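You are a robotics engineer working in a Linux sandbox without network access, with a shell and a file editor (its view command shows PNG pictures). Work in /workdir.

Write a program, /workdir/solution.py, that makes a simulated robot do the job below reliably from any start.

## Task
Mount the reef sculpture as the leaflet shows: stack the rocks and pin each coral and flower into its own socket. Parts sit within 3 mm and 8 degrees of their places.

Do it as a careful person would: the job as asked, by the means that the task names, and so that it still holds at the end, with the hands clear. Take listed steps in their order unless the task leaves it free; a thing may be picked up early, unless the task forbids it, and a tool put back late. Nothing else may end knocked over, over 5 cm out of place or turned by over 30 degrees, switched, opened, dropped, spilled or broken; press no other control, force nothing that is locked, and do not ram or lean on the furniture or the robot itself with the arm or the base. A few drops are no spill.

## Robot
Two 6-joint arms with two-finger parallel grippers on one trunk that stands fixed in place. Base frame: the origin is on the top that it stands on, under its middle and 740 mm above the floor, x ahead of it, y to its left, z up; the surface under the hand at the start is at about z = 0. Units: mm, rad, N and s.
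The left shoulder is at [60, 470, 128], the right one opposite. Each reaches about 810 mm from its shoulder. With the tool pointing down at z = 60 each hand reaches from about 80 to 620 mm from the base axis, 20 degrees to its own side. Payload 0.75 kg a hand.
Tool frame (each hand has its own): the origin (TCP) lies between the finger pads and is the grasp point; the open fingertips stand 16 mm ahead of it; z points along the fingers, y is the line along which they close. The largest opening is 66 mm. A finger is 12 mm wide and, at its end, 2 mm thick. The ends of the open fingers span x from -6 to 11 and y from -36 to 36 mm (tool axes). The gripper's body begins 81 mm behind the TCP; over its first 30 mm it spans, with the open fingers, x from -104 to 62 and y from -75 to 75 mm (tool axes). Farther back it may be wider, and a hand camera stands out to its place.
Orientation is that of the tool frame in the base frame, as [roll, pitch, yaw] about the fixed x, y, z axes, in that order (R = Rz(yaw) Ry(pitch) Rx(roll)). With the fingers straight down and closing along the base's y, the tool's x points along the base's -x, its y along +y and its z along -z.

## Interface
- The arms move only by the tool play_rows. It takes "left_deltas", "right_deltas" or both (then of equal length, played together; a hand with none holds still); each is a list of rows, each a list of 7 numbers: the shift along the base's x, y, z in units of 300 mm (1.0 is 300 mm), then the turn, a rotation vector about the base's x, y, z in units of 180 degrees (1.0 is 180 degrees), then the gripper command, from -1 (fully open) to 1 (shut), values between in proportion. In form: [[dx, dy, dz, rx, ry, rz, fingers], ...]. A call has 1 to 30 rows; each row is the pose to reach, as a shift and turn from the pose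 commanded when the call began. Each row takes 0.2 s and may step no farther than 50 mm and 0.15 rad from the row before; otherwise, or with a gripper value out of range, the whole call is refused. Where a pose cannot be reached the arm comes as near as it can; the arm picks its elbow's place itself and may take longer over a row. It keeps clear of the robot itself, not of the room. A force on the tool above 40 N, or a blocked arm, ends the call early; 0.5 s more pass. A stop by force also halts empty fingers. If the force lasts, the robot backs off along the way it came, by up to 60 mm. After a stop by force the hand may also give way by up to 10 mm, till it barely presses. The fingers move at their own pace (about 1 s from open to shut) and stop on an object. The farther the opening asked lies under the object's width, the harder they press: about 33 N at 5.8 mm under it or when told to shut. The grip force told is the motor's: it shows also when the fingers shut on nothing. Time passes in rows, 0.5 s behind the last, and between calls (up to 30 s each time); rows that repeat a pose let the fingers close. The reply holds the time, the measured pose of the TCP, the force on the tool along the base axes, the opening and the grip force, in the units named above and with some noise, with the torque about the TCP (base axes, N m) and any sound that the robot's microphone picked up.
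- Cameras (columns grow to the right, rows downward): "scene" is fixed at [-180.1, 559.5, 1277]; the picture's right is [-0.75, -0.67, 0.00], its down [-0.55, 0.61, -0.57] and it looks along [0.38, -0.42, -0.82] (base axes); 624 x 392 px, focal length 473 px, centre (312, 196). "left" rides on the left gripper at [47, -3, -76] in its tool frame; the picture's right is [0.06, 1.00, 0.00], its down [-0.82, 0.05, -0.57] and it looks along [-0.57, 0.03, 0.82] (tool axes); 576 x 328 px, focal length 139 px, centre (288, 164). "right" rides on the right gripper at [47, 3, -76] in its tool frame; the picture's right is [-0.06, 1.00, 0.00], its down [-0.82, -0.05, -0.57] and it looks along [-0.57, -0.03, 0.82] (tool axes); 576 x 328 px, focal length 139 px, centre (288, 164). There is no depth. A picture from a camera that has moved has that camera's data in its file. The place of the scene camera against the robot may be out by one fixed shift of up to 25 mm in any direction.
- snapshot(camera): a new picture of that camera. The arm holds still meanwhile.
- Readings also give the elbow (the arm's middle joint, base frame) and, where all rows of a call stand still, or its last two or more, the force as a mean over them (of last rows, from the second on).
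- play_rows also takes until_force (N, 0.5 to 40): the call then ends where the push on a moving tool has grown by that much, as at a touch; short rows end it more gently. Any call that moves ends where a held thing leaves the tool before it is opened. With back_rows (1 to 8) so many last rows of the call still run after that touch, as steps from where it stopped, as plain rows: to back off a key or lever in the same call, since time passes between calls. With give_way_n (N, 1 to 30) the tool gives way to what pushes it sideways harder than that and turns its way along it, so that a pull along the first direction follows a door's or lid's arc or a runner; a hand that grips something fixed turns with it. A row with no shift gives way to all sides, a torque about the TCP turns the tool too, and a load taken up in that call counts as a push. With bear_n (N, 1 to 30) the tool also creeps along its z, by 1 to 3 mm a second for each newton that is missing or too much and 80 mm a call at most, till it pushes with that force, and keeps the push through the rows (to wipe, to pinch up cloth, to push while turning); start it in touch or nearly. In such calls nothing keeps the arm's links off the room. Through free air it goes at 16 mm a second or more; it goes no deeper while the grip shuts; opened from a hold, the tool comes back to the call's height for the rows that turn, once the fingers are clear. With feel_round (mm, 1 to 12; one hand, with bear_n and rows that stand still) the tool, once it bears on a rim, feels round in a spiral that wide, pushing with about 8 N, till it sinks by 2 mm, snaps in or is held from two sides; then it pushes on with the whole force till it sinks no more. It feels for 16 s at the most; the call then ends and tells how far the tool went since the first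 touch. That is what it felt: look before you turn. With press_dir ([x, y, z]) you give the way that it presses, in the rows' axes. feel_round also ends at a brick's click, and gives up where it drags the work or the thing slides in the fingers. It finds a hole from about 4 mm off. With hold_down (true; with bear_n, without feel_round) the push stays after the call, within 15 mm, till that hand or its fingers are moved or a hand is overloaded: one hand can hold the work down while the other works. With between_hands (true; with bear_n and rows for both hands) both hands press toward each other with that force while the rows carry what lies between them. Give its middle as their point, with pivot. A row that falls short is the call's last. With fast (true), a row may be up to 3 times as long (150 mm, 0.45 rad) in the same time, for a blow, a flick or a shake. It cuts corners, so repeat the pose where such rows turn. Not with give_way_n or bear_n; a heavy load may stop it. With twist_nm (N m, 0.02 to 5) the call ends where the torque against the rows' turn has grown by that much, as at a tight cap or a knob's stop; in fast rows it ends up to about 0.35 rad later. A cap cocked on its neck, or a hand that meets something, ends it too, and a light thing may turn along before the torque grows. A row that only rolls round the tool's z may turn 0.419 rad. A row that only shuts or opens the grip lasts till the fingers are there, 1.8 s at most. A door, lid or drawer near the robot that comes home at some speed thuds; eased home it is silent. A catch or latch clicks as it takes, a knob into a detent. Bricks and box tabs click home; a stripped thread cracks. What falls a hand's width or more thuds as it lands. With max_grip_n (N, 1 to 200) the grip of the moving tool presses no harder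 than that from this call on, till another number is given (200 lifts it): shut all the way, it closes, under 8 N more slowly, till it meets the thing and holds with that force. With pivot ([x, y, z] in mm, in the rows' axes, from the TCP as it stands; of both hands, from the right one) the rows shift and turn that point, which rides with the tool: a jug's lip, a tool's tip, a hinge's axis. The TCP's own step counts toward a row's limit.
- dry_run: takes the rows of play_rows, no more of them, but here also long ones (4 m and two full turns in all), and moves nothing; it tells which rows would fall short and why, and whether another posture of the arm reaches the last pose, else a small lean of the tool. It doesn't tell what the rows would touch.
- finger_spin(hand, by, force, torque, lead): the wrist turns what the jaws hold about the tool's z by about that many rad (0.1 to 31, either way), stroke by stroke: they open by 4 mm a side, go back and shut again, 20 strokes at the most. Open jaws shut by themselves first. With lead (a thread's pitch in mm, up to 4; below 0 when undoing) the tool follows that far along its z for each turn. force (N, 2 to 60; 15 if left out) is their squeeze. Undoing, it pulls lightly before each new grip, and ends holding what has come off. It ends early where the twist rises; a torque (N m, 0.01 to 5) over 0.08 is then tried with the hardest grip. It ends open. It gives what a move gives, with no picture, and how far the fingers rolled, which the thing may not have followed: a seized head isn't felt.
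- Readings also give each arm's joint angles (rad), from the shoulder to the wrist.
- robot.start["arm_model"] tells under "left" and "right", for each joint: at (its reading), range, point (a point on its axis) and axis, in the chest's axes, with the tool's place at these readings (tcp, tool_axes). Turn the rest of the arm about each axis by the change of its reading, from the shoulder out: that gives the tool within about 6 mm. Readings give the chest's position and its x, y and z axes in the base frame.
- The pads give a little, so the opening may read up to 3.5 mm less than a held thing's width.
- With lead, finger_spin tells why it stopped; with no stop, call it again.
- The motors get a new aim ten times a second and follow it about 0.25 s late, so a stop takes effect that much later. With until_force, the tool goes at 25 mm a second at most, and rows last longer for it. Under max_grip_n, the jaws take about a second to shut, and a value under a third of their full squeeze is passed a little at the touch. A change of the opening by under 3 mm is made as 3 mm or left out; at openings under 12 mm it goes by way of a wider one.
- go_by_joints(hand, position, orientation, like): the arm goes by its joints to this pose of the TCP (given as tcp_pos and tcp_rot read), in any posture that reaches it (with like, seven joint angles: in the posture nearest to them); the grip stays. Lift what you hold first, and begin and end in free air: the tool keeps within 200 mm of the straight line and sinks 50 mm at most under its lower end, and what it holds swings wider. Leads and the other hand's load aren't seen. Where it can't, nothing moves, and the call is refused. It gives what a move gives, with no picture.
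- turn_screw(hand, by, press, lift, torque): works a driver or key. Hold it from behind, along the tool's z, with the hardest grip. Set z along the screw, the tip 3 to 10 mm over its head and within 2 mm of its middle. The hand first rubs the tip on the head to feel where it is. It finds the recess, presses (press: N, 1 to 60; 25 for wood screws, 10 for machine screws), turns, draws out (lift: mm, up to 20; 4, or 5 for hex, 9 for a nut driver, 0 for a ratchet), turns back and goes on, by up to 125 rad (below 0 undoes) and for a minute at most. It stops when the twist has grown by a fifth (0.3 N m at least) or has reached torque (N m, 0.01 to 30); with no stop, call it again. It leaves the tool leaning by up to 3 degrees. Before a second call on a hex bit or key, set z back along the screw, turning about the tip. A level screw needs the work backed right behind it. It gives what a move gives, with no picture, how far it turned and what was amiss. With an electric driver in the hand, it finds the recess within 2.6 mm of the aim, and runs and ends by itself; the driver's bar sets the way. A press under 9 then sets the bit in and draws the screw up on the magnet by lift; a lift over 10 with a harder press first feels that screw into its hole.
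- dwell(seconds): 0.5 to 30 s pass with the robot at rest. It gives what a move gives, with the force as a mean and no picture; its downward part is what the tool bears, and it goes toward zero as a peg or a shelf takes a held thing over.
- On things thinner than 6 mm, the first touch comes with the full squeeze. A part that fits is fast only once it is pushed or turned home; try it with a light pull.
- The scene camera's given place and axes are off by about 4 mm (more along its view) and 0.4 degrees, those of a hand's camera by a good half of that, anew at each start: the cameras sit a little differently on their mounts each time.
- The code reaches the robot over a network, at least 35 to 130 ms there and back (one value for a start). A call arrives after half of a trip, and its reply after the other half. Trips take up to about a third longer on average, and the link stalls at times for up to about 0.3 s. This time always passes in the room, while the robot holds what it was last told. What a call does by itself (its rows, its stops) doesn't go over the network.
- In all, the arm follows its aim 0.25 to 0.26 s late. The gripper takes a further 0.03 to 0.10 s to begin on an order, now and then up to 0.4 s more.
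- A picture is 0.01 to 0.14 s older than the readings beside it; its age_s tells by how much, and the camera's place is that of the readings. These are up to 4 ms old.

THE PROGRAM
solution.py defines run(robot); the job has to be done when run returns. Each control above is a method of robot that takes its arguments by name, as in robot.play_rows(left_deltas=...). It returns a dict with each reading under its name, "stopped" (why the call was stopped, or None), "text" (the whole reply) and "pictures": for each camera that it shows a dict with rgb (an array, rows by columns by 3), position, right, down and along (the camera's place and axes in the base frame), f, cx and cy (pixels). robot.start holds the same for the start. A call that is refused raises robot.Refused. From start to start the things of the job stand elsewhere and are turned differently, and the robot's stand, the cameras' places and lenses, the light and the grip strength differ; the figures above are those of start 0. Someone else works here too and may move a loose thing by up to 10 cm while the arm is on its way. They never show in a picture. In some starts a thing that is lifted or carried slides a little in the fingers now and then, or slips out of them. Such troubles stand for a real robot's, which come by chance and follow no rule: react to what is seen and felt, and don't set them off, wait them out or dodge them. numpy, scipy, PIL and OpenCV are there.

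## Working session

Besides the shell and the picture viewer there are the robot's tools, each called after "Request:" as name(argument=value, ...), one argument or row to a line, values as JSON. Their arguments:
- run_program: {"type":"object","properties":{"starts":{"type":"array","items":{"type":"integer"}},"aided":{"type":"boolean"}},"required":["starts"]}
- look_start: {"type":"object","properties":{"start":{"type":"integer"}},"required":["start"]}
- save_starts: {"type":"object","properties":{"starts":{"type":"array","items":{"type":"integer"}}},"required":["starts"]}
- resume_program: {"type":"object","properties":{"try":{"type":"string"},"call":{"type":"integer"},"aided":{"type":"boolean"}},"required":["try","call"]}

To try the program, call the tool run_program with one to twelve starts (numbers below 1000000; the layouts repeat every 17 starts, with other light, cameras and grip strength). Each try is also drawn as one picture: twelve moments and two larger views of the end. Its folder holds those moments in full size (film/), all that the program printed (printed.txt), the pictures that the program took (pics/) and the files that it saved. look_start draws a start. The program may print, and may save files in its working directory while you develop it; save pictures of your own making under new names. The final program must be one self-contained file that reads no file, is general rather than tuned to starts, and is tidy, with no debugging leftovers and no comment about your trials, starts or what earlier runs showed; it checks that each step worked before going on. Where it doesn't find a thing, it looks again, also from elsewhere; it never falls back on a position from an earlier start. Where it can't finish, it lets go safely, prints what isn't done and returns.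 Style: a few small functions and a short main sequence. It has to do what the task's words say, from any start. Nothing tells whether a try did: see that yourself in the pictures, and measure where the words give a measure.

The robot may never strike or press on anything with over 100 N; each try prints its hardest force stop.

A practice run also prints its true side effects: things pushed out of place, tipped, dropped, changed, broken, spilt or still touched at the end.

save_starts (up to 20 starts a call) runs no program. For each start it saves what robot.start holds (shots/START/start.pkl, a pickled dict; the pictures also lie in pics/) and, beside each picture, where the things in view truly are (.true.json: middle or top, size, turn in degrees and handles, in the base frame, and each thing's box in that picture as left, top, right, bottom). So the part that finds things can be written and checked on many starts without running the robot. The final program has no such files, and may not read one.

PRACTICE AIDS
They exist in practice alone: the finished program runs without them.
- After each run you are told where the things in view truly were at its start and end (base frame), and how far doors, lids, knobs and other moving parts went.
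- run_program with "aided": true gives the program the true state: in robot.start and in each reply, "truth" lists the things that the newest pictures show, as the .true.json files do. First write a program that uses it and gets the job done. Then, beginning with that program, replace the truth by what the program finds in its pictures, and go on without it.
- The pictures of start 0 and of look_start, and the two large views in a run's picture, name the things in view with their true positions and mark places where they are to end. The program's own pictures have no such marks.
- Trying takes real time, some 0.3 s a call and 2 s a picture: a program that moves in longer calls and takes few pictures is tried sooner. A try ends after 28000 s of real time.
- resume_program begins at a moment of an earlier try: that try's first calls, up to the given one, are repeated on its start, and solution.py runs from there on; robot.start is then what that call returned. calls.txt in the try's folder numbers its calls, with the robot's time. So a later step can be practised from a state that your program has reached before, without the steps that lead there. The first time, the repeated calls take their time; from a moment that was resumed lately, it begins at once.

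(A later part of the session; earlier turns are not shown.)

```bash
cd /workdir; cat src/90_main.py src/50_scene.py; cat build.sh; cat exp/wrap.py
```

```text
# ---------------------------------------------------------------- the job

PATIENCE = 10    # how many steps may go wrong


def share_out(scene, kind):
    """Pairs the free seats and the loose parts of one kind, so that these travel least sideways."""
    seats = [seat for seat in scene.seats if seat.name == kind and not seat.thing]
    parts = [part for part in scene.parts if part.name == kind and not part.mounted]
    cost = [[(seat.pose[0][1] - part.place[1]) ** 2 - 1e7 * (seat.chosen is part)
             + 1e5 * astray(scene, part) * norm(seat.pose[0] - part.place) for part in parts] for seat in seats]
    return [(seats[i], parts[j]) for i, j in zip(*linear_sum_assignment(np.reshape(cost, (len(seats), len(parts)))))]


def astray(scene, part):
    """Whether a loose part lies on the sculpture, in the way of others."""
    return any(rock.solids()[0].gap(part.middle()) < 30 and part.middle()[2] > rock.place[2] for rock in scene.rocks)


def next_job(scene):
    """A seat and its thing.  Rocks first, then the sockets from below and from the far side; what gave trouble waits."""
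    for seat, rock in zip(scene.seats, scene.rocks[1:]):
        if not seat.thing:
            return seat, rock
    jobs = [job for kind in TINTS for job in share_out(scene, kind)]
    if not jobs:
        raise Trouble("a part is not in sight")
    return min(jobs, key=lambda job: (job[0].misses // 3, not astray(scene, job[1]), job[0].chosen is not job[1],
                                      scene.rocks.index(job[0].rock), -job[0].point[0]))


def deliver(scene, arm, seat, regrip):
    """Mounts the held thing, or puts it down for a better grip."""
    thing = arm.held
    score, way = plan_seat(scene, arm, thing, arm.hold, seat)
    note("seat plan", score, way)  #D
    if score < -8 or regrip:
        return put_down(scene, arm, seat)
    smooth = set_in(scene, arm, seat, *way)
    if not (smooth and isinstance(thing, Part) and thing.name != "lily" and is_seated(scene, thing, seat, [arm.look()])
            or is_seated(scene, thing, seat, look_around(scene, thing))):
        raise Trouble(f"the {thing.name} does not sit right")


def inspect(scene):
    """Looks the finished sculpture over from close by."""
    views = []
    for seat in reversed(scene.seats[2:]):
        if sum(outline.range < 160 for outline in scene.outlines(views, seat.thing)) < 2 or seat.name == "lily":
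            views += look_around(scene, seat.thing, 2)
    faults = [seat.name for seat in scene.seats[2:] if not is_seated(scene, seat.thing, seat, views)]
    if faults:
        raise Trouble(f"out of place: {', '.join(faults)}")


def back_off(scene):
    """After trouble: frees empty fingers and lifts the hands."""
    for arm in scene.arms:
        if arm.held and arm.width < arm.held.width - 12:
            arm.held = None
        if not arm.held and arm.opening < 1:
            arm.grip(min(max(arm.width + OPEN_BY, 46), WIDE))
        place, axes = arm.pose()
        if place[2] < 150:
            arm.creep(place + 25 * UP, axes, 6.0)
            arm.travel([raised(arm, arm.q, rise) for rise in np.linspace(0, 175 - place[2], 4)[1:]])


def finish(scene, seat):
    """Puts down what is still held, parks the arms and tells what is not done."""
    for arm in scene.arms:
        with suppress(Trouble):
            if arm.held:
                put_down(scene, arm, seat)
    for arm in scene.arms * 2:
        with suppress(Trouble):
            park(scene, arm)
    missing = [seat.name for seat in scene.seats if not seat.thing] + ["corals and flowers"] * (not scene.leaflet)
    print("Not mounted: " + ", ".join(missing) if missing else "The sculpture is mounted.")


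def run(robot):
    scene = Scene(robot)
    for arm in scene.arms:
        arm.anchor()
    lost, seat, misses, patience = True, None, 0, PATIENCE
    while patience > 0:
        try:
            if lost:
                back_off(scene)
                survey(scene)
                lost = False
            dump(scene)  #D
            full = [arm for arm in scene.arms if arm.held]
            if full:
                deliver(scene, full[0], seat, regrip=misses > 1)
            elif all(seat.thing for seat in scene.seats):
                inspect(scene)
                break
            else:
                (seat, thing), misses = next_job(scene), 0
                note("=====", seat.name, seat.rock.name, seat.point)  #D
                patience -= seat.lays > 1
                pick(scene, thing, seat)
        except Trouble as trouble:
            note("TROUBLE", trouble)  #D
            dump(scene)  #D
            lost, misses, patience = True, misses + 1, patience - 1
            if seat:
                seat.misses += 1
    finish(scene, seat)
    robot.snapshot(camera="scene")  #D
# ---------------------------------------------------------------- what is where

# Places to look from: x, distance from the middle, z, and the tool's yaw towards the middle and pitch.
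LOOKOUTS = [
    (180, 200, 170, 30, -20), (180, 160, 170, 0, -20), (140, 200, 170, -30, -20), (260, 240, 170, -90, -20),
    (330, 450, 170, -70, 30), (400, 330, 170, -45, 35), (280, 0, 200, 20, 40), (300, 60, 190, 10, 12),
    (430, 230, 190, 20, 30), (340, 120, 180, 70, 25), (380, 40, 190, 100, 15), (380, 150, 190, 110, 35),
    (270, 330, 170, 130, 15), (220, 360, 170, 150, -20), (220, 480, 170, 120, -20), (220, 480, 170, 90, -20),
    (460, 440, 170, 90, -20), (460, 440, 170, 120, -20), (540, 360, 170, 150, -20), (580, 440, 170, 90, -20),
    (620, 400, 200, 30, 20), (620, 400, 200, 0, 20), (540, 400, 170, -60, -20), (470, 430, 200, -10, 28)]


class Seat:
    """Where a thing of one kind belongs on a rock."""

    def __init__(self, name, rock, point):
        self.name, self.rock, self.point = name, rock, point
        self.thing = self.chosen = None    # what sits in it, and what was last taken for it
        self.misses = self.lays = 0

    @property
    def pose(self):
        return self.rock.at(self.point), self.rock.axes


class Scene:
    def __init__(self, robot):
        self.arms = [Arm(robot, side) for side in ("left", "right")]
        self.rocks = self.base, self.middle, self.peak = Base(), MiddleRock(), PeakRock()
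        self.seats = [Seat(top.name, below, top.height * UP) for below, top in zip(self.rocks, self.rocks[1:])]
        self.parts, self.boards, self.leaflet = [], [], []
        self.surveys = 0
        self.fresh = False    # whether the table was surveyed since a thing was last taken
        self.furniture = [Solid([340, 0, TABLE_TOP], np.eye(3), (900, 900), 200), column(1300 * UP, np.eye(3), 50, 1300)]
        self.furniture += self.feet()

    def feet(self):
        return [column(np.r_[(arm.shoulder + arm.errors[6:9])[:2], z], np.eye(3), r, z)
                for arm in self.arms for r, z in ((108, 22), (72, 170))]

    def things(self):
        held = [arm.held for arm in self.arms]
        return [t for t in [*self.rocks, *self.parts] if t.place is not None and t not in held]

    def solids(self, *without):
        return self.furniture + self.boards + self.leaflet + [s for t in self.things() if t not in without for s in t.solids()]

    def outlines(self, views, part):
        rocks = [t.solids()[0] for t in self.things() if isinstance(t, Rock)]
        parts = [t for t in self.things() if isinstance(t, Part)]
        return outlines_of(views, part, self.furniture[:1] + self.boards + self.leaflet + rocks, rocks, parts)

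    def identify(self, views, part):
        ground = ground_under(self.solids(*self.parts), part.middle())
        return identify(self.outlines(views, part), part, ground)

    def move_with(self, rock, before):
        """What is mounted on a rock follows it from the pose that it had."""
        for seat in self.seats:
            if seat.rock is rock and seat.thing:
                was = seat.thing.pose
                seat.thing.pose = beyond(rock.pose, within(before, was))
                self.move_with(seat.thing, was)

    def learn_kit(self, views):
        """Finds what stays as it is: the arms' errors, the cameras' colours and the plan."""
        calibrate(self.arms, views)
        np.save("cal.npy", [arm.errors for arm in self.arms])  #D
        self.furniture[2:] = self.feet()
        find_rock(views, self.base, [PLATE_TOP])
        for arm in self.arms:
            samples = [v.sample(grid(self.base.place, 25, 5)) for v in views if v.arm is arm]
            arm.grey = np.median(np.vstack([rgb[seen] for rgb, seen in samples]), 0)
        sockets = [(rock, socket) for rock in self.rocks for socket in rock.sockets]
        self.leaflet, kinds = read_leaflet(views, coloured_spots(views), np.array([s for _, s in sockets]))
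        self.seats[2:] = [Seat(kind, rock, socket - PIN * UP) for kind, (rock, socket) in zip(kinds, sockets)]

    def locate_base(self, views, spots):
        before = self.base.pose
        rings = find_rock(views, self.base, [PLATE_TOP], spots)
        gold = [overhead(views, grid(self.base.at(self.base.label * [s, s, 1]), 9, 3),
                         lambda rgb, grey: tinted(rgb, grey, "yellow")).mean() for s in (1, -1)]
        if gold[1] > gold[0] + 0.05:
            self.base.axes = self.base.axes @ rot_z(np.pi)
        if rings < 4 and norm(self.base.at(Base.sockets) - before[0] - Base.sockets @ before[1].T, axis=1).max() < 6:
            self.base.pose = before
        self.move_with(self.base, before)

    def locate_rocks(self, views):
        for k, rock in enumerate(self.rocks):
            if k and not rock.mounted:
                floors = [BOARD_TOP, TABLE_TOP] + [below.place[2] for below in self.rocks[:k]]
                find_rock(views, rock, floors, taken=[below.at(s) for below in self.rocks[:k] for s in below.sockets])

    def locate_parts(self, views, spots):
        self.parts = [t for t in self.parts if t.mounted or t not in self.things()]
        fixed, found = self.solids(*self.parts), []
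        for kind, place, votes in sorted(spots, key=lambda s: -s[2]):
            height = place[2] - ground_under(fixed, place + 10 * UP)
            if (-3 < height < 45 and norm(place - self.base.at(self.base.label)) > 12
                    and all(s.gap(place) > 6 for s in self.leaflet + self.furniture[1:])
                    and all(norm(t.middle() - place) > 20 for t in self.things() if isinstance(t, Part))):
                found.append(Part(kind, place - Part(kind, np.zeros(3), np.eye(3)).middle(), np.eye(3)))
                self.parts.append(found[-1])
        agreement = {part: self.identify(views, part) for part in found}
        for part in sorted(found, key=agreement.get):
            wanted = sum(seat.name == part.name for seat in self.seats)
            note(part.name, part.place, round(np.arccos(part.axes[2, 2]) / DEG), round(heading(part.axes[:, 2]) / DEG), agreement[part])  #D
            if agreement[part] < 0.2 or sum(t.name == part.name for t in self.parts) > wanted:
                note("   dropped")  #D
                self.parts.remove(part)

    def locate(self, views):
        """Finds everything anew; while a hand is full, only the base."""
        if not self.leaflet:
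            self.learn_kit(views)
        spots = coloured_spots(views)
        self.locate_base(views, spots)
        if not any(arm.held for arm in self.arms):
            self.boards = find_boards(views, self.furniture[1:])
            self.locate_rocks(views)
            self.locate_parts(views, spots)


#!/bin/bash
cd /workdir; cat src/[0-9]*.py > core.py
if [ "$1" = dev ]; then cat core.py exp/wrap.py > solution.py; fi
if [ "$1" = final ]; then grep -v '#D$' core.py > solution.py; fi


# ---- development wrapper
import pickle, sys, os, time as _time, traceback
np.set_printoptions(precision=1, suppress=True, linewidth=200)
class Log:
    now = 0.0
    count = 0
    def __init__(s, robot):
        s.r = robot; s.Refused = robot.Refused; s.start = robot.start
        s.f = open("log.pkl", "wb"); s.put("start", {}, robot.start)
    def put(s, name, kw, reply):
        r = dict(reply)
        r["pictures"] = {k: {**p, "rgb": cv2.imencode(".png", np.ascontiguousarray(p["rgb"], np.uint8))[1]} for k, p in (r.get("pictures") or {}).items()}
        pickle.dump((name, kw, r), s.f); s.f.flush()
    def __getattr__(s, name):
        def f(**kw):
            Log.count += 1
            try: r = getattr(s.r, name)(**kw)
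            except s.Refused as e:
                s.put(name, kw, {"refused": str(e)}); raise
            Log.now = r.get("time", Log.now); s.put(name, kw, r); return r
        return f
def note(*a):
    print(f"[{Log.count} {Log.now:.0f}s]", *[round(float(x), 2) if isinstance(x, (float, np.floating)) else x for x in a])
_run = run
def run(robot):
    old = sys.stdout; sys.stdout = open("out.txt", "w", buffering=1)
    try: _run(Log(robot))
    except Exception: traceback.print_exc(file=sys.stdout)
    sys.stdout = old
    print("".join(open("out.txt").readlines()[-3:])[-400:])
def dump(scene):
    things = [*scene.rocks, *scene.parts] + [a.held for a in scene.arms if a.held and a.held not in scene.parts and a.held not in scene.rocks]
    ix = lambda t: None if t is None else things.index(t)
    d = dict(things=[(t.name, t.place, t.axes, t.mounted) for t in things],
             arms=[{**{k: v for k, v in vars(a).items() if k not in ("robot", "held")}, "held": ix(a.held)} for a in scene.arms],
             seats=[(s.name, scene.rocks.index(s.rock), s.point, ix(s.thing)) for s in scene.seats],
             solids={k: [vars(s) for s in getattr(scene, k)] for k in ("furniture", "boards", "leaflet")})
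    with open("scenes.pkl", "ab") as f: pickle.dump((Log.count, d), f)
```

```bash
cd /workdir; cat src/30_find.py src/32_solid.py src/35_rock.py
```

```text
# ---------------------------------------------------------------- finding things by colour

TINTS = {"rose": "red", "coral": "red", "dahlia": "yellow", "frill": "green", "sponge": "blue", "lily": "white"}


def ramp(x, low, high):
    return np.clip((x - low) / (high - low), 0, 1)


def chroma(rgb, grey):
    """Redness, blueness and brightness as log ratios to the camera's grey."""
    level = np.log((rgb + np.float32(6)) / np.float32(grey + 6))
    return level[..., 0] - level[..., 1], level[..., 2] - level[..., 1], level[..., 1]


def tinted(rgb, grey, tint):
    """How far each pixel has this tint rather than that of wood or rock (0 to 1)."""
    red, blue, light = chroma(rgb, grey)
    purple = 0.75 * red + 0.66 * blue
    if tint == "red":
        return ramp(purple, 0.12, 0.36)
    if tint == "green":
        return ramp(np.minimum(0.05 - red, -purple), 0.06, 0.3)
    if tint == "blue":
        return ramp(np.minimum(blue, -red), 0.03, 0.25)
    if tint == "yellow":
        return ramp(np.minimum(-blue - 0.3 + 2 * np.minimum(red - 0.1, 0), -purple), 0.1, 0.34)
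    return ramp(np.hypot(red, blue), 0.14, 0.07) * ramp(light, -0.9, -0.6)


def standing_out(rgb, grey):
    """How far each pixel is paler, lighter or far darker than what lies behind it (0 to 1)."""
    (red, blue, light), behind = chroma(rgb, grey), chroma(cv2.medianBlur(rgb, 41), grey)
    paler = 1 - (np.hypot(red, blue) + 0.03) / (np.hypot(*behind[:2]) + 0.03)
    shade = np.maximum(ramp(light - behind[2], 0.2, 0.5), ramp(behind[2] - light, 0.6, 0.95))
    return np.maximum(ramp(paler, 0.22, 0.5), shade) * ramp(paler, -0.9, -0.4)


def brassy(rgb, grey):
    """How far each pixel belongs to something narrow and brass-coloured (0 to 1)."""
    narrow = cv2.morphologyEx(np.log(rgb[..., 2] + np.float32(25)), cv2.MORPH_BLACKHAT, np.ones((8, 8)))
    red, blue, _ = chroma(rgb, grey)
    return ramp(narrow, 0.1, 0.4) * ramp(-blue, 0.15, 0.4) * ramp(red, -0.05, 0.05) * ramp(red, 0.75, 0.55)


def blobs(view, tint):
    """Ray, angular width and pinkness of each whole patch of this tint."""
    mask = (tinted(view.rgb, view.arm.grey, tint) > 0.5).astype(np.uint8)
    count, label = cv2.connectedComponents(cv2.morphologyEx(mask, cv2.MORPH_CLOSE, np.ones((3, 3))))
    cut = set(label[cv2.erode(view.clear, np.ones((3, 3)), borderValue=0) == 0])
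    area = np.bincount(label.ravel())
    for k in range(1, count):
        if k not in cut and 20 < area[k] < 6000:
            rows, columns = np.nonzero(label == k)
            rays = view.rays(np.c_[columns, rows])
            weight = (rays @ view.sight[:, 2]) ** 3 / view.focal ** 2
            red, blue, _ = chroma(view.rgb[rows, columns], view.arm.grey)
            yield unit(weight @ rays), 2 * np.sqrt(weight.sum() / np.pi), np.median(blue[red >= np.median(red)])


def coloured_spots(views, least=3):
    """Kind and place of each small coloured thing on which enough pictures agree."""
    spots = []
    for tint in dict.fromkeys(TINTS.values()):
        seen = [(k, *blob) for k, view in enumerate(views) for blob in blobs(view, tint)]
        if len(seen) < 2:
            continue
        owner, rays, widths, pinkness = map(np.array, zip(*seen))
        eyes = np.array([v.eye for v in views])[owner]
        a, b = np.nonzero((owner[:, None] < owner) & (rays @ rays.T < 0.98)
                          & (abs(((eyes[:, None] - eyes) * unit(np.cross(rays[:, None], rays) + 1e-9)).sum(2)) < 5))
        if len(a) == 0:
            continue
        both = np.r_[a, b]
        points = crossings(eyes[both], rays[both], np.tile(np.arange(len(a)), 2), np.ones(len(both)))
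        points = points[((points > [-60, -660, 0]) & (points < [780, 660, 330])).all(1)]
        depth = points @ rays.T - (eyes * rays).sum(1)
        off = norm(points[:, None] - eyes - depth[..., None] * rays, axis=2)
        votes = (off < 7) * (depth * widths > 14) * (depth * widths < 48) * (1 - off / 14)
        while len(points) and (votes > 0).sum(1).max() >= least:
            best = (votes.sum(1) * ((votes > 0).sum(1) >= least)).argmax()
            k = np.flatnonzero(votes[best])
            place = crossings(eyes[k], rays[k], 0 * k, depth[best, k] ** -2.0)[0]
            kind = next(name for name in TINTS if TINTS[name] == tint)
            spots.append(("coral" if tint == "red" and np.median(pinkness[k]) < 0.04 else kind, place, len(k)))
            votes[:, (off[best] < 18) & (depth[best] > 0)] = 0
    return spots


# ---------------------------------------------------------------- room that things take up

class Solid:
    """A box under a point, its upright edges rounded."""

    def __init__(self, top, axes, half, height, rounding=0.0):
        self.centre, self.axes = np.asarray(top) - axes[:, 2] * height / 2, axes
        self.half, self.rounding = np.r_[half, height / 2], rounding

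    def gap(self, points):
        out = abs((points - self.centre) @ self.axes) - self.half
        x, y = out[..., 0] + self.rounding, out[..., 1] + self.rounding
        side = np.hypot(np.maximum(x, 0), np.maximum(y, 0)) + np.minimum(np.maximum(x, y), 0) - self.rounding
        return np.where((side > 0) & (out[..., 2] > 0), np.hypot(side, out[..., 2]), np.maximum(side, out[..., 2]))

    def rim(self):
        """Points along its upper and lower edge."""
        way = np.c_[AROUND[::2], 0 * AROUND[::2, 0]]
        points = np.sign(way) * (self.half - self.rounding) + way * self.rounding
        return self.centre + np.vstack([points + self.half * UP, points - self.half * UP]) @ self.axes.T


def column(top, axes, radius, height):
    return Solid(top, axes, (radius, radius), height, radius)


def ground_under(solids, point):
    """The height of the highest top below a point."""
    drop = point - np.arange(0, point[2] + 30, 0.25)[:, None] * UP
    return drop[(np.min([s.gap(drop) for s in solids], 0) <= 0).argmax(), 2]


AROUND = np.array([[np.cos(a), np.sin(a)] for a in np.arange(32) * np.pi / 16])
PAD = np.array([1.0, 0.0, 7.0])    # where the fingers take hold, in the tool frame


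class Thing:
    """A rock or a part, with its pose."""
    place, axes, mounted = None, np.eye(3), False

    def at(self, point):
        return self.place + point @ self.axes.T

    @property
    def pose(self):
        return self.place, self.axes

    @pose.setter
    def pose(self, pose):
        self.place, self.axes = pose

    def moved(self, pose):
        other = copy(self)
        other.pose = pose
        return other

    @staticmethod
    def hold(yaw, pitch, height):
        """Its pose in the tool frame when it is gripped from this side and at this height."""
        axes = tool(yaw, pitch).T
        return PAD - axes[:, 2] * height, axes


def within(frame, pose):
    """A pose as seen from a frame."""
    return (pose[0] - frame[0]) @ frame[1], frame[1].T @ pose[1]


def beyond(frame, pose):
    """Undoes within."""
    return frame[0] + frame[1] @ pose[0], frame[1] @ pose[1]


def holder(pose, hold):
    """The tool's pose that puts a held thing at this pose."""
    axes = pose[1] @ hold[1].T
    return pose[0] - axes @ hold[0], axes


# ---------------------------------------------------------------- finding rocks by their socket rings

def mirrored(*corners):
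    return np.array(sorted({(x * a, y * b, 0.0) for x, y in corners for a in (1, -1) for b in (1, -1)}))


class Rock(Thing):
    """Its pose is that of the middle of its top."""
    turns = [0.0]

    def holds(self):
        return [self.hold(yaw * DEG, pitch * DEG, self.grip) for yaw in range(0, 360, 15) for pitch in (10, 20, 30, 38)]

    def solids(self):
        return [Solid(self.place, self.axes, self.half, self.height, min(self.half))]

    def middle(self):
        return self.place

    def refit(self, scene, views, spread):
        """Refines its pose; tells whether it is there."""
        return fit_rings(views, self, spread) >= min(2, len(self.sockets))


class Base(Rock):
    name, half, height = "base", (104, 126), BASE_TOP - PLATE_TOP
    sockets = mirrored((0, 111), (52.9, 90), (85.6, 34.3))
    label = np.array([-99, -110, -height])

    def solids(self):
        return super().solids() + [Solid(self.at(-self.height * UP), self.axes, (113, 137), PLATE_TOP),
                                   Solid(self.at(12 * UP), self.axes, (6, 40), 12, 6)]


class MiddleRock(Rock):
    """Gripped by the dowel on its top; sits on the two pins of the base."""
    name, half, height, width, grip, entry = "middle rock", (62, 78), MIDDLE_HEIGHT, 24, 13.5, 12.0
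    sockets = mirrored((0, 64.1), (43.8, 35.8))

    def solids(self):
        return super().solids() + [column(self.at(18 * UP), self.axes, 11, 18)]


class PeakRock(Rock):
    name, half, height, width, grip, entry = "peak rock", (27, 27), 37.0, 54, -13.0, 18.0
    sockets = np.zeros((1, 3))


def in_range(view, plane, reach):
    """The slices of a level grid that lie within this reach of a camera."""
    return tuple(slice(*np.searchsorted(line, [at - reach, at + reach]))
                 for line, at in ((plane[:, 0, 0], view.eye[0]), (plane[0, :, 1], view.eye[1])))


def ring_likeness(views, plane):
    """How much each point of a level grid looks like the middle of a dark-centred ring."""
    step = norm(plane[1, 0] - plane[0, 0])
    x, y, _ = grid(0, step * round(9 / step), step).T
    radius = np.hypot(x, y)
    inner = ramp(radius, 6.4, 5.6) + 1.5 * ramp(radius, 3.4, 2.6)
    around = [ramp(radius, 6.6, 7.2) * ramp(radius, 9.0, 8.4) * side for side in
              (x >= abs(y), -x >= abs(y), y >= abs(x), -y >= abs(x))]
    total, weights = np.zeros(plane.shape[:2]), np.zeros(plane.shape[:2])
    for view in views:
        near = in_range(view, plane, 240)
        distance = norm(plane[near] - view.eye, axis=2)
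        weight = ramp((view.eye[2] - plane[0, 0, 2]) / distance, 0.35, 0.7) * ramp(distance, 330, 130)
        if weight.any():
            colours, seen = view.sample(plane[near])
            blue = np.log(colours[..., 2] + np.float32(25))
            middle, *rim = (cv2.filter2D(blue, -1, k / k.sum()) for k in (inner, *around))
            weight *= cv2.erode(seen.astype(np.uint8), np.ones(radius.shape))
            total[near] += weight * np.clip(np.min(rim, 0) - middle, -0.1, 0.8)
            weights[near] += weight
    return total / (weights + 0.02)


def ring_near(views, guess, reach=4.0):
    """The middle of the ring near this point, or None."""
    plane = grid(guess, reach + 9, 0.5)
    score = ring_likeness(views, plane)[18:-18, 18:-18]
    i, j = np.unravel_index(score.argmax(), score.shape)
    if score[i, j] < 0.15 or not np.pad(score, 2)[i:i + 5, j:j + 5].all():
        return None
    weight = np.maximum(score - 0.7 * score[i, j], 0)
    return np.tensordot(weight, plane[18:-18, 18:-18], 2) / weight.sum()


def overhead(views, plane, measure):
    """The mean of a measure of colour at each point of a level grid, over the pictures from above it."""
    total, count = np.zeros(plane.shape[:2]), np.zeros(plane.shape[:2])
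    for view in views:
        reach = 1.5 * (view.eye[2] - plane[0, 0, 2])
        near = in_range(view, plane, reach)
        if plane[near].size:
            colours, seen = view.sample(plane[near])
            seen &= norm(plane[near][..., :2] - view.eye[:2], axis=2) < reach
            total[near] += seen * measure(colours, view.arm.grey)
            count[near] += seen
    return total / np.maximum(count, 1)


def best_layout(score, plane, marks, yaws, signs=None):
    """Mean score, place and axes where this layout of marks lies best on a map."""
    step = norm(plane[1, 0] - plane[0, 0])
    signs = np.ones(len(marks)) if signs is None else signs
    rim = int(norm(marks, axis=1).max() / step) + 2
    score = np.pad(np.float32(score), rim, "edge")
    best = (-1.0, None, None)
    for yaw in yaws:
        steps = np.rint(marks @ rot_z(yaw).T / step).astype(int)
        mean = sum(score[rim + i:i - rim, rim + j:j - rim] * float(s) for (i, j, _), s in zip(steps, signs)) / len(steps)
        i, j = np.unravel_index(mean.argmax(), mean.shape)
        if mean[i, j] > best[0]:
            best = mean[i, j], plane[i, j], rot_z(yaw)
    return best


def fit_rings(views, rock, spread):
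    """Refines a rock's pose, given the spread of its shift and turn.  Returns how many rings agree."""
    reach = max(4.0, np.round(2.5 * spread[:3, :3].max()))
    seen = [(k, view.eye, ring_near([view], rock.at(s), reach)) for view in views for k, s in enumerate(rock.sockets)]
    seen = [(k, eye, unit(ring - eye)) for k, eye, ring in seen if ring is not None]
    if not seen:
        return 0
    which, eyes, rays = map(np.array, zip(*seen))

    def pose(x):
        shift, turn = (spread @ x).reshape(2, 3)
        return rock.place + shift, turned(turn) @ rock.axes

    def misfit(x):
        place, axes = pose(x)
        return np.cross(place + rock.sockets[which] @ axes.T - eyes, rays).ravel()

    x = adjust(lambda x: misfit(x) / 0.3, 6, start=adjust(lambda x: misfit(x) / 2, 6, 3))
    agreeing = len(set(which[norm(misfit(x).reshape(-1, 3), axis=1) < 1.2]))
    rock.place, rock.axes = pose(x)
    return agreeing


def table_map(height, step):
    return grid([360, 0, height], (400, 620), step)


def find_rock(views, rock, floors, spots=(), taken=()):
    """Searches the table for a rock on one of these floors; a mounted part counts as a ring.  Returns the rings seen."""
    found = []
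    for floor in floors:
        plane = table_map(floor + rock.height, 1.0)
        score = cv2.dilate(np.clip(ring_likeness(views, plane), 0, 0.3), np.ones((3, 3)))[::2, ::2]
        plane = plane[::2, ::2]
        if len(rock.sockets) == 1:
            stone = overhead(views, plane, lambda rgb, grey: tinted(rgb, grey, "white"))
            score *= ramp(cv2.blur(stone, (17, 17)), 0.2, 0.6)
        for _, place, _ in spots:
            if 5 < place[2] - plane[0, 0, 2] < 30:
                score = np.maximum(score, 0.25 * ramp(norm(plane[..., :2] - place[:2], axis=2), 10, 0))
        for ring in taken:
            score[norm(plane - ring, axis=2) < 24] = 0
        yaws = np.arange(-90, 90, 1.0) * DEG if len(rock.sockets) > 1 else [0.0]
        found.append(best_layout(cv2.GaussianBlur(score, (0, 0), 0.6), plane, rock.sockets, yaws))
        if found[-1][0] > 0.26:
            break
    score, place, axes = max(found, key=lambda f: f[0])
    if score < 0.12:
        raise Trouble(f"the {rock.name} is not in sight")
    rock.pose = place, axes
    rings = fit_rings(views, rock, np.diag([2, 2, 1, 0.004, 0.004, 0.02]))
    note(rock.name, [round(float(f[0]), 2) for f in found], rock.place, turn_of(rock.axes) / DEG, rings)  #D
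    return rings
```

```bash
cd /workdir; cat src/40_part.py src/60_plan.py
```

```text
# ---------------------------------------------------------------- finding the pose of a part by its outline

PIN = 13.0
COLLAR = np.array([[PIN, 7.5], [21.0, 7.5]])
# Height, where the wide part of the head begins, its width, where it is gripped and the tilts at which it can lie.
SIZES = {"rose": (34, 22, 32, 31, (58, 90)), "dahlia": (38, 22, 32, 32, (58, 90)), "coral": (41, 32, 32, 37.5, (66,)),
         "frill": (39, 30, 32, 36, (64,)), "sponge": (50, 35, 32, 44, (68, 90)), "lily": (38, 22, 36, 31, (54, 90))}
# The look of a head: how ragged its edge and how dense it is, then height and radius of three circles around it.
HEADS = {"rose": (2.4, 0.9, 22, 7.8, 25.8, 15, 29.1, 12.2), "dahlia": (2.7, 1, 22, 8.1, 25.5, 13.2, 34.1, 9.1),
         "coral": (5.5, 0.9, 22, 6.3, 30.4, 10.5, 34.2, 10.2), "frill": (2.6, 1, 23.8, 6.9, 31, 15.7, 36.5, 10.8),
         "sponge": (3.5, 1, 22.5, 9.3, 35.3, 15.4, 42.2, 12), "lily": (6.3, 0.8, 22.6, 6.2, 29.8, 10.4, 37.2, 14.7)}
PATCH = grid(0, 33, 1.2)[..., :2]


class Part(Thing):
    """A coral or flower; its pose is that of the tip of its pin, with z towards its head."""
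    turns = np.arange(0, 360, 10) * DEG
    entry = PIN
    rolled = False    # whether it may have rolled since it was last seen

    def __init__(self, kind, place, axes):
        self.name, self.place, self.axes = kind, place, axes
        self.height, self.neck, self.width, self.grip, self.rest_tilts = SIZES[kind]

    def holds(self):
        """The first seven suit a socket best; the last are for a part that stands on its head."""
        pitches = (12, 21, 30, 36, 42, 50, 60, 0, -15, -30, 70, 80, 90, 100, 115, -45, -60, -75, -90, -110)
        return ([self.hold(0, pitch * DEG, self.grip) for pitch in pitches]
                + [self.hold(0, pitch * DEG, self.height - 13) for pitch in (140, 150, 165, 180, -165, -150, -140)])

    def solids(self):
        return [column(self.at(self.height * UP), self.axes, self.width / 2, self.height - self.neck),
                column(self.at(self.neck * UP), self.axes, 8.5, self.neck - PIN),
                column(self.at(PIN * UP), self.axes, 3, PIN)] + [column(self.middle() + 18 * UP, np.eye(3), 60, 40)] * self.rolled

    def middle(self):
        return self.at((self.height + 17) / 2 * UP)

    def refit(self, scene, views, spread):
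        """Refines its pose; tells whether it is there."""
        outlines, before = scene.outlines(views, self), self.pose
        agreement = fit_outlines(outlines, self, spread, (4, 4)) if outlines else 0.0
        note("      fit", self.name, agreement, within(before, self.pose)[0], turn_of(within(before, self.pose)[1]) / DEG)  #D
        return agreement > 0.4


class Outline:
    """The tint and brass around a part in one picture, and what the part should look like there."""

    def __init__(self, view, part, ground, others, rocks):
        self.eye, self.range, self.ground = view.eye, norm(part.middle() - view.eye), ground
        self.ragged, self.dense, self.head = *HEADS[part.name][:2], np.reshape(HEADS[part.name][2:], (3, 2))
        centre = part.at(0.55 * part.height * UP)
        along = unit(centre - view.eye)
        across = unit(np.cross(along, part.axes[:, 2] + [1e-3, 0, 0]))
        self.frame, self.depth = np.column_stack([across, np.cross(along, across), along]), norm(centre - view.eye)
        self.blur = 0.5 + self.range / 160
        colours, seen = view.sample(centre + PATCH @ self.frame[:, :2].T)
        seen &= self.beside(others) > 0
        tint, plain = tinted(colours, view.arm.grey, TINTS[part.name]), self.beside([])
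        if part.name == "lily":    # as pale as the rocks; before them, and between the fingers, only its pin tells
            tint, plain = standing_out(colours, view.arm.grey), self.beside(rocks)
            if view.arm.held is part:
                seen, plain = seen & (self.beside([column(part.at(14 * UP), part.axes, 8, 18)]) == 0), 0 * plain
        self.shown = np.maximum(tint * plain, brassy(colours, view.arm.grey))[seen]
        self.plain, self.reach = plain[seen], np.float32(AROUND @ PATCH[seen].T)

    def beside(self, solids):
        """Which pixels these solids leave free."""
        free = np.ones(PATCH.shape[:2], np.uint8)
        for solid in solids:
            local = (solid.rim() - self.eye) @ self.frame
            at = (local[:, :2] / np.maximum(local[:, 2:], 10) * self.depth - PATCH[0, 0]) / 1.2
            cv2.fillConvexPoly(free, cv2.convexHull(at[:, ::-1].astype(np.int32)), 0)
        return free

    def cover(self, tip, axis, circles, blur):
        local = (tip + circles[:, :1] * axis - self.eye) @ self.frame
        spans = circles[:, 1:] * np.sqrt(np.maximum(1 - (AROUND @ (axis @ self.frame[:, :2])) ** 2, 1e-4))
        bounds = ((local[:, :2] @ AROUND.T + spans) * self.depth / local[:, 2:]).max(0)
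        return 0.5 - 0.5 * np.tanh((self.reach - np.float32(bounds)[:, None]).max(0) * (1.5 / blur))

    def drawn(self, tip, axis):
        body = np.maximum(self.cover(tip, axis, COLLAR, self.blur),
                          self.dense * self.cover(tip, axis, self.head, np.hypot(self.blur, self.ragged)))
        bare = max(self.ground - tip[2], 0)
        if bare > PIN - 2:
            return body * self.plain
        pin = self.cover(tip, axis, np.array([[bare, 1.2], [bare + 2, 2.9], [PIN, 2.9]]), self.blur)
        return body * self.plain + 0.8 * pin * (1 - body)

    def trust(self, tip, axis):
        """The collar and pin have a plain shape; a head's edge counts for less."""
        head = self.cover(tip, axis, self.head[1:] + [0, self.ragged + 2], 2.0)
        return (2.0 - head * (2.0 - min(2.4 / self.ragged, 1.0))) / self.blur


def fit_outlines(outlines, part, spread, rounds=(3, 3)):
    """Refines a part's pose, given the spread of its shift and turn.  Returns the share of its outline that agrees."""
    lever = (part.neck + part.height) / 2
    pivot, axes = part.at(lever * UP), part.axes

    def pose(x):
        now = turned(spread[3:, 3:] @ x[3:]) @ axes
        return pivot + spread[:3, :3] @ x[:3] - now[:, 2] * lever, now

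    def misfit(x):
        tip, now = pose(x)
        return np.concatenate([o.drawn(tip, now[:, 2]) - o.shown for o in outlines]) * trust

    x = np.zeros(6)
    trust = np.concatenate([np.full(len(o.shown), 1.0 / o.blur) for o in outlines])
    for count in rounds:
        x = adjust(misfit, 6, count, x)
        part.pose = pose(x)
        trust = np.concatenate([o.trust(part.place, part.axes[:, 2]) for o in outlines])
    drawn = np.concatenate([o.drawn(part.place, part.axes[:, 2]) / o.blur for o in outlines])
    shown = np.concatenate([o.shown / o.blur for o in outlines])
    return drawn @ shown / (drawn @ drawn + shown @ shown - drawn @ shown + 1e-6)


def outlines_of(views, part, fixed, rocks, parts):
    """The part's outlines in those of the pictures that have it in plain sight, nearest first."""
    found, ground = [], ground_under(fixed, part.middle())
    for view in sorted(views, key=lambda v: norm(v.eye - part.middle())):
        sight_line = np.linspace(part.at(19 * UP), view.eye, 40)[1:]
        if view.sample(grid(part.middle(), 8, 4))[1].all() and all(s.gap(sight_line).min() > 0 for s in fixed):
            hiding = [o.solids()[0] for o in parts if o is not part and norm(o.place - part.place) < 150 and (
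                TINTS[o.name] in (TINTS[part.name], "yellow") or norm(o.middle() - view.eye) < norm(part.middle() - view.eye))]
            outline = Outline(view, part, ground, hiding, rocks)
            found += [outline] if outline.shown.size > 120 else []
        if len(found) == 5 or (len(found) >= 3 and found[-1].range > 260):
            break
    return found


def is_covered(views, socket):
    """Whether close pictures show neither a socket's ring nor a pin that stands out of it."""
    close = [view for view in views if norm(view.eye - socket) < 200 and view.sample(grid(socket, 9, 3))[1].all()]
    rings = [ring_likeness([view], grid(socket, 13, 0.5))[18:-18, 18:-18].max() for view in close]
    pins = [brassy(view.sample(grid(socket + 3 * UP, 18, 1.2))[0], view.arm.grey)[11:-11, 11:-11].mean() for view in close]
    note("      covered", np.array(rings) * 100, np.array(pins) * 100)  #D
    return len(close) > 1 and np.mean(rings) < 0.28 and np.mean(pins) < 0.08


def resting_poses(part, middle, ground):
    """The ways in which a part can rest with its middle about here."""
    ways = [(0.0, 0.0, ground - PIN)] * int(ground > 5) + [(0.0, 0.0, ground), (0.0, np.pi, ground + part.height)]
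    for yaw, tilt in product(range(0, 360, 30), part.rest_tilts):
        ways.append((yaw * DEG, tilt * DEG, ground + (part.width / 2 if tilt == 90 else 2.5)))
    for yaw, tilt, height in ways:
        axes = rot_z(yaw) @ rot_y(tilt)
        tip = middle - axes[:, 2] * (part.height + 17) / 2
        if abs(tip[2] - height) < 12:
            yield np.r_[tip[:2], height], axes


def at_rest(thing, shift):
    """The spread of a resting thing's pose.  A part that lies may also turn on the table."""
    turn = 0.02 if isinstance(thing, Rock) else 0.25 * (abs(thing.axes[2, 2]) < 0.9)
    return np.diag([shift, shift, 0.3, 0.003, 0.003, turn])


def identify(outlines, part, ground):
    """Finds how a part rests, from a rough idea of its middle.  Returns the share of tint that agrees."""
    def tried(pose, rounds):
        part.pose = pose
        return fit_outlines(outlines, part, at_rest(part, 5), rounds), part.pose

    def best(trials, count):
        return sorted(trials, key=lambda t: -t[0])[:count]

    poses = list(resting_poses(part, part.middle(), ground))
    if not poses or not outlines:
        return 0.0
    rough = best([tried(pose, (1,)) for pose in poses], 6)
    trials = best([tried(pose, (2, 3)) for _, pose in rough], 6)
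    note("   ", part.name, [(round(a, 2), round(np.arccos(p[1][2, 2]) / DEG)) for a, p in trials[:4]]) if outlines[0].range < 150 else 0  #D
    agreement, part.pose = trials[0]
    return agreement


# ---------------------------------------------------------------- keeping clear

# Balls that fill the hand, in the tool frame: x, y, z and radius.  Finger balls are for a shut gripper.
FINGER_BALLS = np.array([(1 + x * (5.5 + 0.34 * d), side * y, 16 - d, 0.03 * d) for d in (0, 5, 10, 16, 23, 32, 46, 65)
                         for x in (-1, 0, 1) for y in (0.01 + 0.07 * d, 2 + 0.41 * d) for side in (-1, 1)])
BODY_BALLS = np.array([(x, y, -84, 16) for x in (-7, 7) for y in range(-66, 67, 22)] + [
    (52, 0, -82, 15), (30, 0, -85, 10), (-85, -10, -116, 30), (-85, 10, -116, 30), (-50, 0, -125, 18),
    (0, 0, -120, 34), (0, 0, -160, 48), (0, 0, -200, 50)])
ENOUGH = 7.0


def hand_balls(opening):
    return np.vstack([FINGER_BALLS + np.sign(FINGER_BALLS) * [0, opening / 2, 0, 0], BODY_BALLS])


def balls_of(arm):
    """The hand as it is, with what it carries."""
    balls = hand_balls(max(arm.width, arm.opening))
    for solid in arm.held.moved(arm.hold).solids() if arm.held else []:
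        balls = np.vstack([balls, np.pad(solid.rim(), [(0, 0), (0, 1)])])
    return balls


def hidden(solids, point, eyes, margin):
    """Whether the solids that do not bear a point hide it from each of these eyes."""
    lines = np.linspace(point, eyes, 50)[1:]
    return np.any([(solid.gap(lines) < margin).any(0) for solid in solids if solid.gap(point) > margin + 1], 0)


def clearance(arm, stations, balls, solids, enough=ENOUGH):
    """The least gap between the solids and the hand or forearm, at each of these readings."""
    points = []
    for q in stations:
        place, axes = arm.pose(q)
        forearm = (rot_z(q[0] + arm.errors[0]) @ rot_y(q[1] + q[2]))[:, 2]
        points.append(place + np.vstack([balls[:, :3] @ axes.T, -HAND * axes[:, 2] - np.outer([60, 120, 180, 240], forearm)]))
    points, radii = np.array(points), np.r_[balls[:, 3], 45, 45, 45, 45]
    gaps = np.full(len(points), enough)
    for solid in solids:
        near = solid.gap(points[:, 0]) < 430
        if near.any():
            gaps[near] = np.minimum(gaps[near], (solid.gap(points[near]) - radii).min(1))
    return gaps


def strain(q):
    """How awkward a posture is, on the scale of a clearance."""
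    ends = 3 * ramp(q[2], 0.85, 0.55) + 5 * ramp(q[2], 0.62, 0.4) + 5 * ramp(np.minimum(q - LOWEST, HIGHEST - q).min(), 0.1, 0)
    cramped = 2 * ramp(q[4], 0.5, 0.25) + (6 * ramp(legroom(q), 16, -3) if q[2] > 2.2 else 0)
    return ends + cramped + 0.6 * abs(q[3]) + 0.25 * abs(q[5]) - 0.4 * q[2]


def rate(arm, poses, balls, solids, rise=35.0):
    """How good each pose of the tool is, to be come to from above."""
    scores = np.full(len(poses), -np.inf)
    stations = {k: arm.joints(*pose) for k, pose in enumerate(poses) if pose[1][2, 2] < -0.3}
    stations = {k: q for k, q in stations.items() if allowed(q) and allowed(arm.joints(poses[k][0] + rise * UP, poses[k][1]))}
    if stations:
        for (k, q), gap in zip(stations.items(), clearance(arm, stations.values(), balls, solids)):
            if gap > -3:
                tight = max(3 - gap, 0) + 10 * (gap < 0.3)
                scores[k] = gap - tight - strain(q) - 15 * abs(poses[k][1][2, 1]) - 4 * arm.has_failed(q)
    return scores


def raised(arm, q, rise, pull=0.0):
    """Readings that have the tool higher up and pulled in, and nearer still where the arm is too short."""
    place, axes = arm.pose(q)
    high = arm.joints(place + rise * UP - pull * rot_z(q[0])[:, 0], axes)
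    stretch = max(BEND + 0.35 - high[2], 0)
    return np.clip(high + [0, -stretch / 2, stretch, 0, 0, 0], LOWEST + 0.01, HIGHEST - 0.01)


def route(scene, arm, goal):
    """Readings that lead to the goal over everything on the table."""
    balls, solids = balls_of(arm), scene.solids()

    def room(*stations):
        points = [np.linspace(a, b, int(max(norm(arm.pose(a)[0] - arm.pose(b)[0]), 250 * abs(a - b).max()) / 12) + 2)
                  for a, b in zip(stations, stations[1:])]
        points = np.vstack(points)
        feet = min(legroom(q) if q[2] > 2.2 else 20 for q in points)
        return min(clearance(arm, points, balls, solids, 20.0).min(), feet + 10)

    def ways_out(q):
        ways = [[raised(arm, q, rise)] for rise in (20, 60, 100, 150, 210)]
        ways += [[raised(arm, q, rise), raised(arm, q, rise + 60, pull)] for rise in (60, 150) for pull in (140, -90)]
        least = min(room(q, q), 6) - 3
        return [way for way in ways if room(q, *way) >= least] or ways[:3]

    if room(arm.q, goal) >= 18:
        return [goal]
    hub = arm.joints([290, 250 * arm.sign, 280], tool(-0.7 * arm.sign, 0))
    pairs = sorted(product(enumerate(ways_out(arm.q)), enumerate(ways_out(goal))), key=lambda p: p[0][0] + p[1][0])
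    best = -np.inf, None
    for via, ((_, out), (_, back)) in product(([], [hub]), pairs):
        best = max(best, (room(out[-1], *via, back[-1]), out + via + back[::-1] + [goal]), key=lambda way: way[0])
        if best[0] >= 18:
            break
    if best[0] > 1:
        return best[1]
    raise Trouble(f"the {arm.side} arm finds no free way")


# ---------------------------------------------------------------- choosing grips

OPEN_BY, RELEASE_BY = 14.0, 9.0    # how much wider than a thing the fingers are before and after they hold it


def best_of(scores, choices):
    k = int(np.argmax(scores))
    return scores[k], choices[k]


def plan_pick(scene, arm, thing, hold, pose):
    """Score, opening and pose (turned about its axis, if it is round) with which to take a thing."""
    turns = [(pose[0], pose[1] @ rot_z(turn)) for turn in thing.turns]
    openings = np.minimum(thing.width + np.array([OPEN_BY, OPEN_BY / 2]), WIDE)
    wide, narrow = (rate(arm, [holder(p, hold) for p in turns], hand_balls(w), scene.solids(thing)) for w in openings)
    return best_of(np.r_[wide, narrow - 4], list(product(openings, turns)))


def plan_seat(scene, arm, thing, hold, seat):
    """Score, turn about the seat's axis and the height above the seat at which to let go."""
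    place, axes = seat.pose
    lean = np.degrees(np.arctan2(-hold[1][0, 2], -hold[1][2, 2]))
    part = isinstance(thing, Part)
    if part and not -35 < lean < 66:
        return -np.inf, None
    ways = list(product(thing.turns, (0.0, 3.0, 6.0) if part else (0.0,)))
    poses = [holder((place + short * UP, axes @ rot_z(turn)), hold) for turn, short in ways]
    scores = rate(arm, poses, hand_balls(min(thing.width + RELEASE_BY, WIDE)), scene.solids(thing), 45.0)
    blind = 0.06 * abs(lean - 38) + 6 * ramp(lean, 10, -5)    # from behind, the camera sees neither pin nor socket
    return best_of(scores - [0.5 * short for _, short in ways] - blind * part, ways)


def laid(part, spot, yaw, tilt):
    """The pose of a part that touches the table at this tilt, its neck over a spot."""
    axes = rot_z(yaw * DEG) @ rot_y(tilt * DEG)
    lowest = min(solid.rim()[:, 2].min() for solid in Part(part.name, np.zeros(3), axes).solids())
    return np.r_[(spot - part.neck * axes[:, 2])[:2], TABLE_TOP - lowest], axes


def resting_places(scene, part, seat):
    """Scores, spots and headings on the table from which a part can go straight into its seat."""
    solids = scene.solids(part)
    spots = grid([260, 0, 12], (160, 500), 20).reshape(-1, 3)
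    room = np.min([solid.gap(spots) for solid in solids[1:]], 0)
    chosen = []
    for spot in sorted(spots[room > 45], key=lambda spot: abs(spot[1]) + 0.3 * abs(spot[0] - 150)):
        if len(chosen) < 9 and all(norm(spot - other) > 55 for other in chosen):
            chosen.append(spot)
    rests = list(product(chosen, range(0, 360, 20)))
    grips = [(plan_seat(scene, arm, part, hold, seat)[0], arm, hold) for arm in scene.arms for hold in part.holds()[:7]]
    scores = np.full(len(rests), np.inf)
    for tilt in part.rest_tilts:
        poses, best = [laid(part, *rest, tilt) for rest in rests], np.full(len(rests), -np.inf)
        for onward, arm, hold in grips:
            if onward > -np.inf:
                taking = rate(arm, [holder(pose, hold) for pose in poses], hand_balls(part.width + OPEN_BY), solids)
                best = np.maximum(best, np.minimum(onward, taking))
        scores = np.minimum(scores, best if tilt == part.rest_tilts[0] else np.maximum(best, scores - 4))
    return [(scores[k], rests[k]) for k in np.argsort(-scores)[:60] if scores[k] > -np.inf]


def plan_lay(scene, arm, part, hold, rests):
    """Score and pose in which to let go of a part."""
    if not rests:
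        return -np.inf, None
    ways = list(product(rests, (part.rest_tilts[0], 80, 100, 180)))
    poses = [laid(part, *rest, tilt) for (_, rest), tilt in ways]
    onward = [score - 0.03 * (tilt - part.rest_tilts[0]) - 8 * (tilt == 180) for (score, _), tilt in ways]
    laying = rate(arm, [holder(pose, hold) for pose in poses], hand_balls(part.width + OPEN_BY), scene.solids(part))
    return best_of(np.minimum(laying, onward) + 0.2 * np.maximum(laying, onward) - 1, poses)


def plan_grip(scene, thing, seat):
    """The arm, hold, opening and pose with which to take a thing: for its seat, or else for laying it down better."""
    picks = [(*plan_pick(scene, arm, thing, hold, thing.pose), arm, hold) for arm in scene.arms for hold in thing.holds()]
    picks = [pick for pick in picks if pick[0] > -np.inf]
    if not picks:
        raise Trouble(f"the {thing.name} cannot be gripped where it is")
    onward = [plan_seat(scene, arm, thing, hold, seat)[0] for _, _, arm, hold in picks]
    if isinstance(thing, Part) and max(min(a, pick[0]) for a, pick in zip(onward, picks)) < 3:
        rests = resting_places(scene, thing, seat)
        onward = [max(a, plan_lay(scene, arm, thing, hold, rests)[0] - 2 - 2 * seat.lays)
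                  for a, (_, _, arm, hold) in zip(onward, picks)]
    score, (_, (opening, pose), arm, hold) = best_of([min(a, pick[0]) + 0.3 * max(a, pick[0]) for a, pick in zip(onward, picks)], picks)
    note("grip", thing.name, arm.side, "score", score, "pick", _, "hold", np.degrees(np.arctan2(-hold[1][0, 2], -hold[1][2, 2])), opening)  #D
    if score == -np.inf:
        raise Trouble(f"no grip brings the {thing.name} to its place")
    return arm, hold, opening, pose


def plan_looks(scene, arm, thing, count):
    """Readings for close pictures of a thing from sides that differ."""
    point = thing.middle()
    poses = [(point - axes @ [28, 0, depth], axes) for depth in (55, 85) for yaw in range(0, 360, 20)
             for axes in [tool(yaw * DEG, pitch * DEG) for pitch in (-35, -10, 15, 40, 60)]]
    stations = [q for q in (arm.joints(*pose) for pose in poses) if allowed(q) and not arm.has_failed(q)]
    if not stations:
        return []
    stations = np.array(stations)[clearance(arm, stations, hand_balls(WIDE), scene.solids(), 20.0) > 15]
    eyes = np.array([beyond(arm.pose(q), arm.lens())[0] for q in stations]).reshape(-1, 3)
    plain = ~hidden(scene.solids(thing), point, eyes, 2)
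    stations, eyes = stations[plain], eyes[plain]
    sides = unit(eyes - point)
    merit = -0.07 * np.array([strain(q) for q in stations]) - norm(eyes - point, axis=1) / 400
    merit -= 0.4 * abs(sides @ thing.axes[:, 2]) * isinstance(thing, Part)
    chosen, apart, last = [], np.full(len(stations), 0.9), arm.q
    while len(chosen) < count and len(stations) and apart.max() > 0.25:
        k = np.argmax(np.where(apart > 0.25, merit + apart - 0.12 * abs(stations - last).max(1), -np.inf))
        apart = np.minimum(apart, norm(sides - sides[k], axis=1))
        chosen.append(last := stations[k])
    return chosen
```

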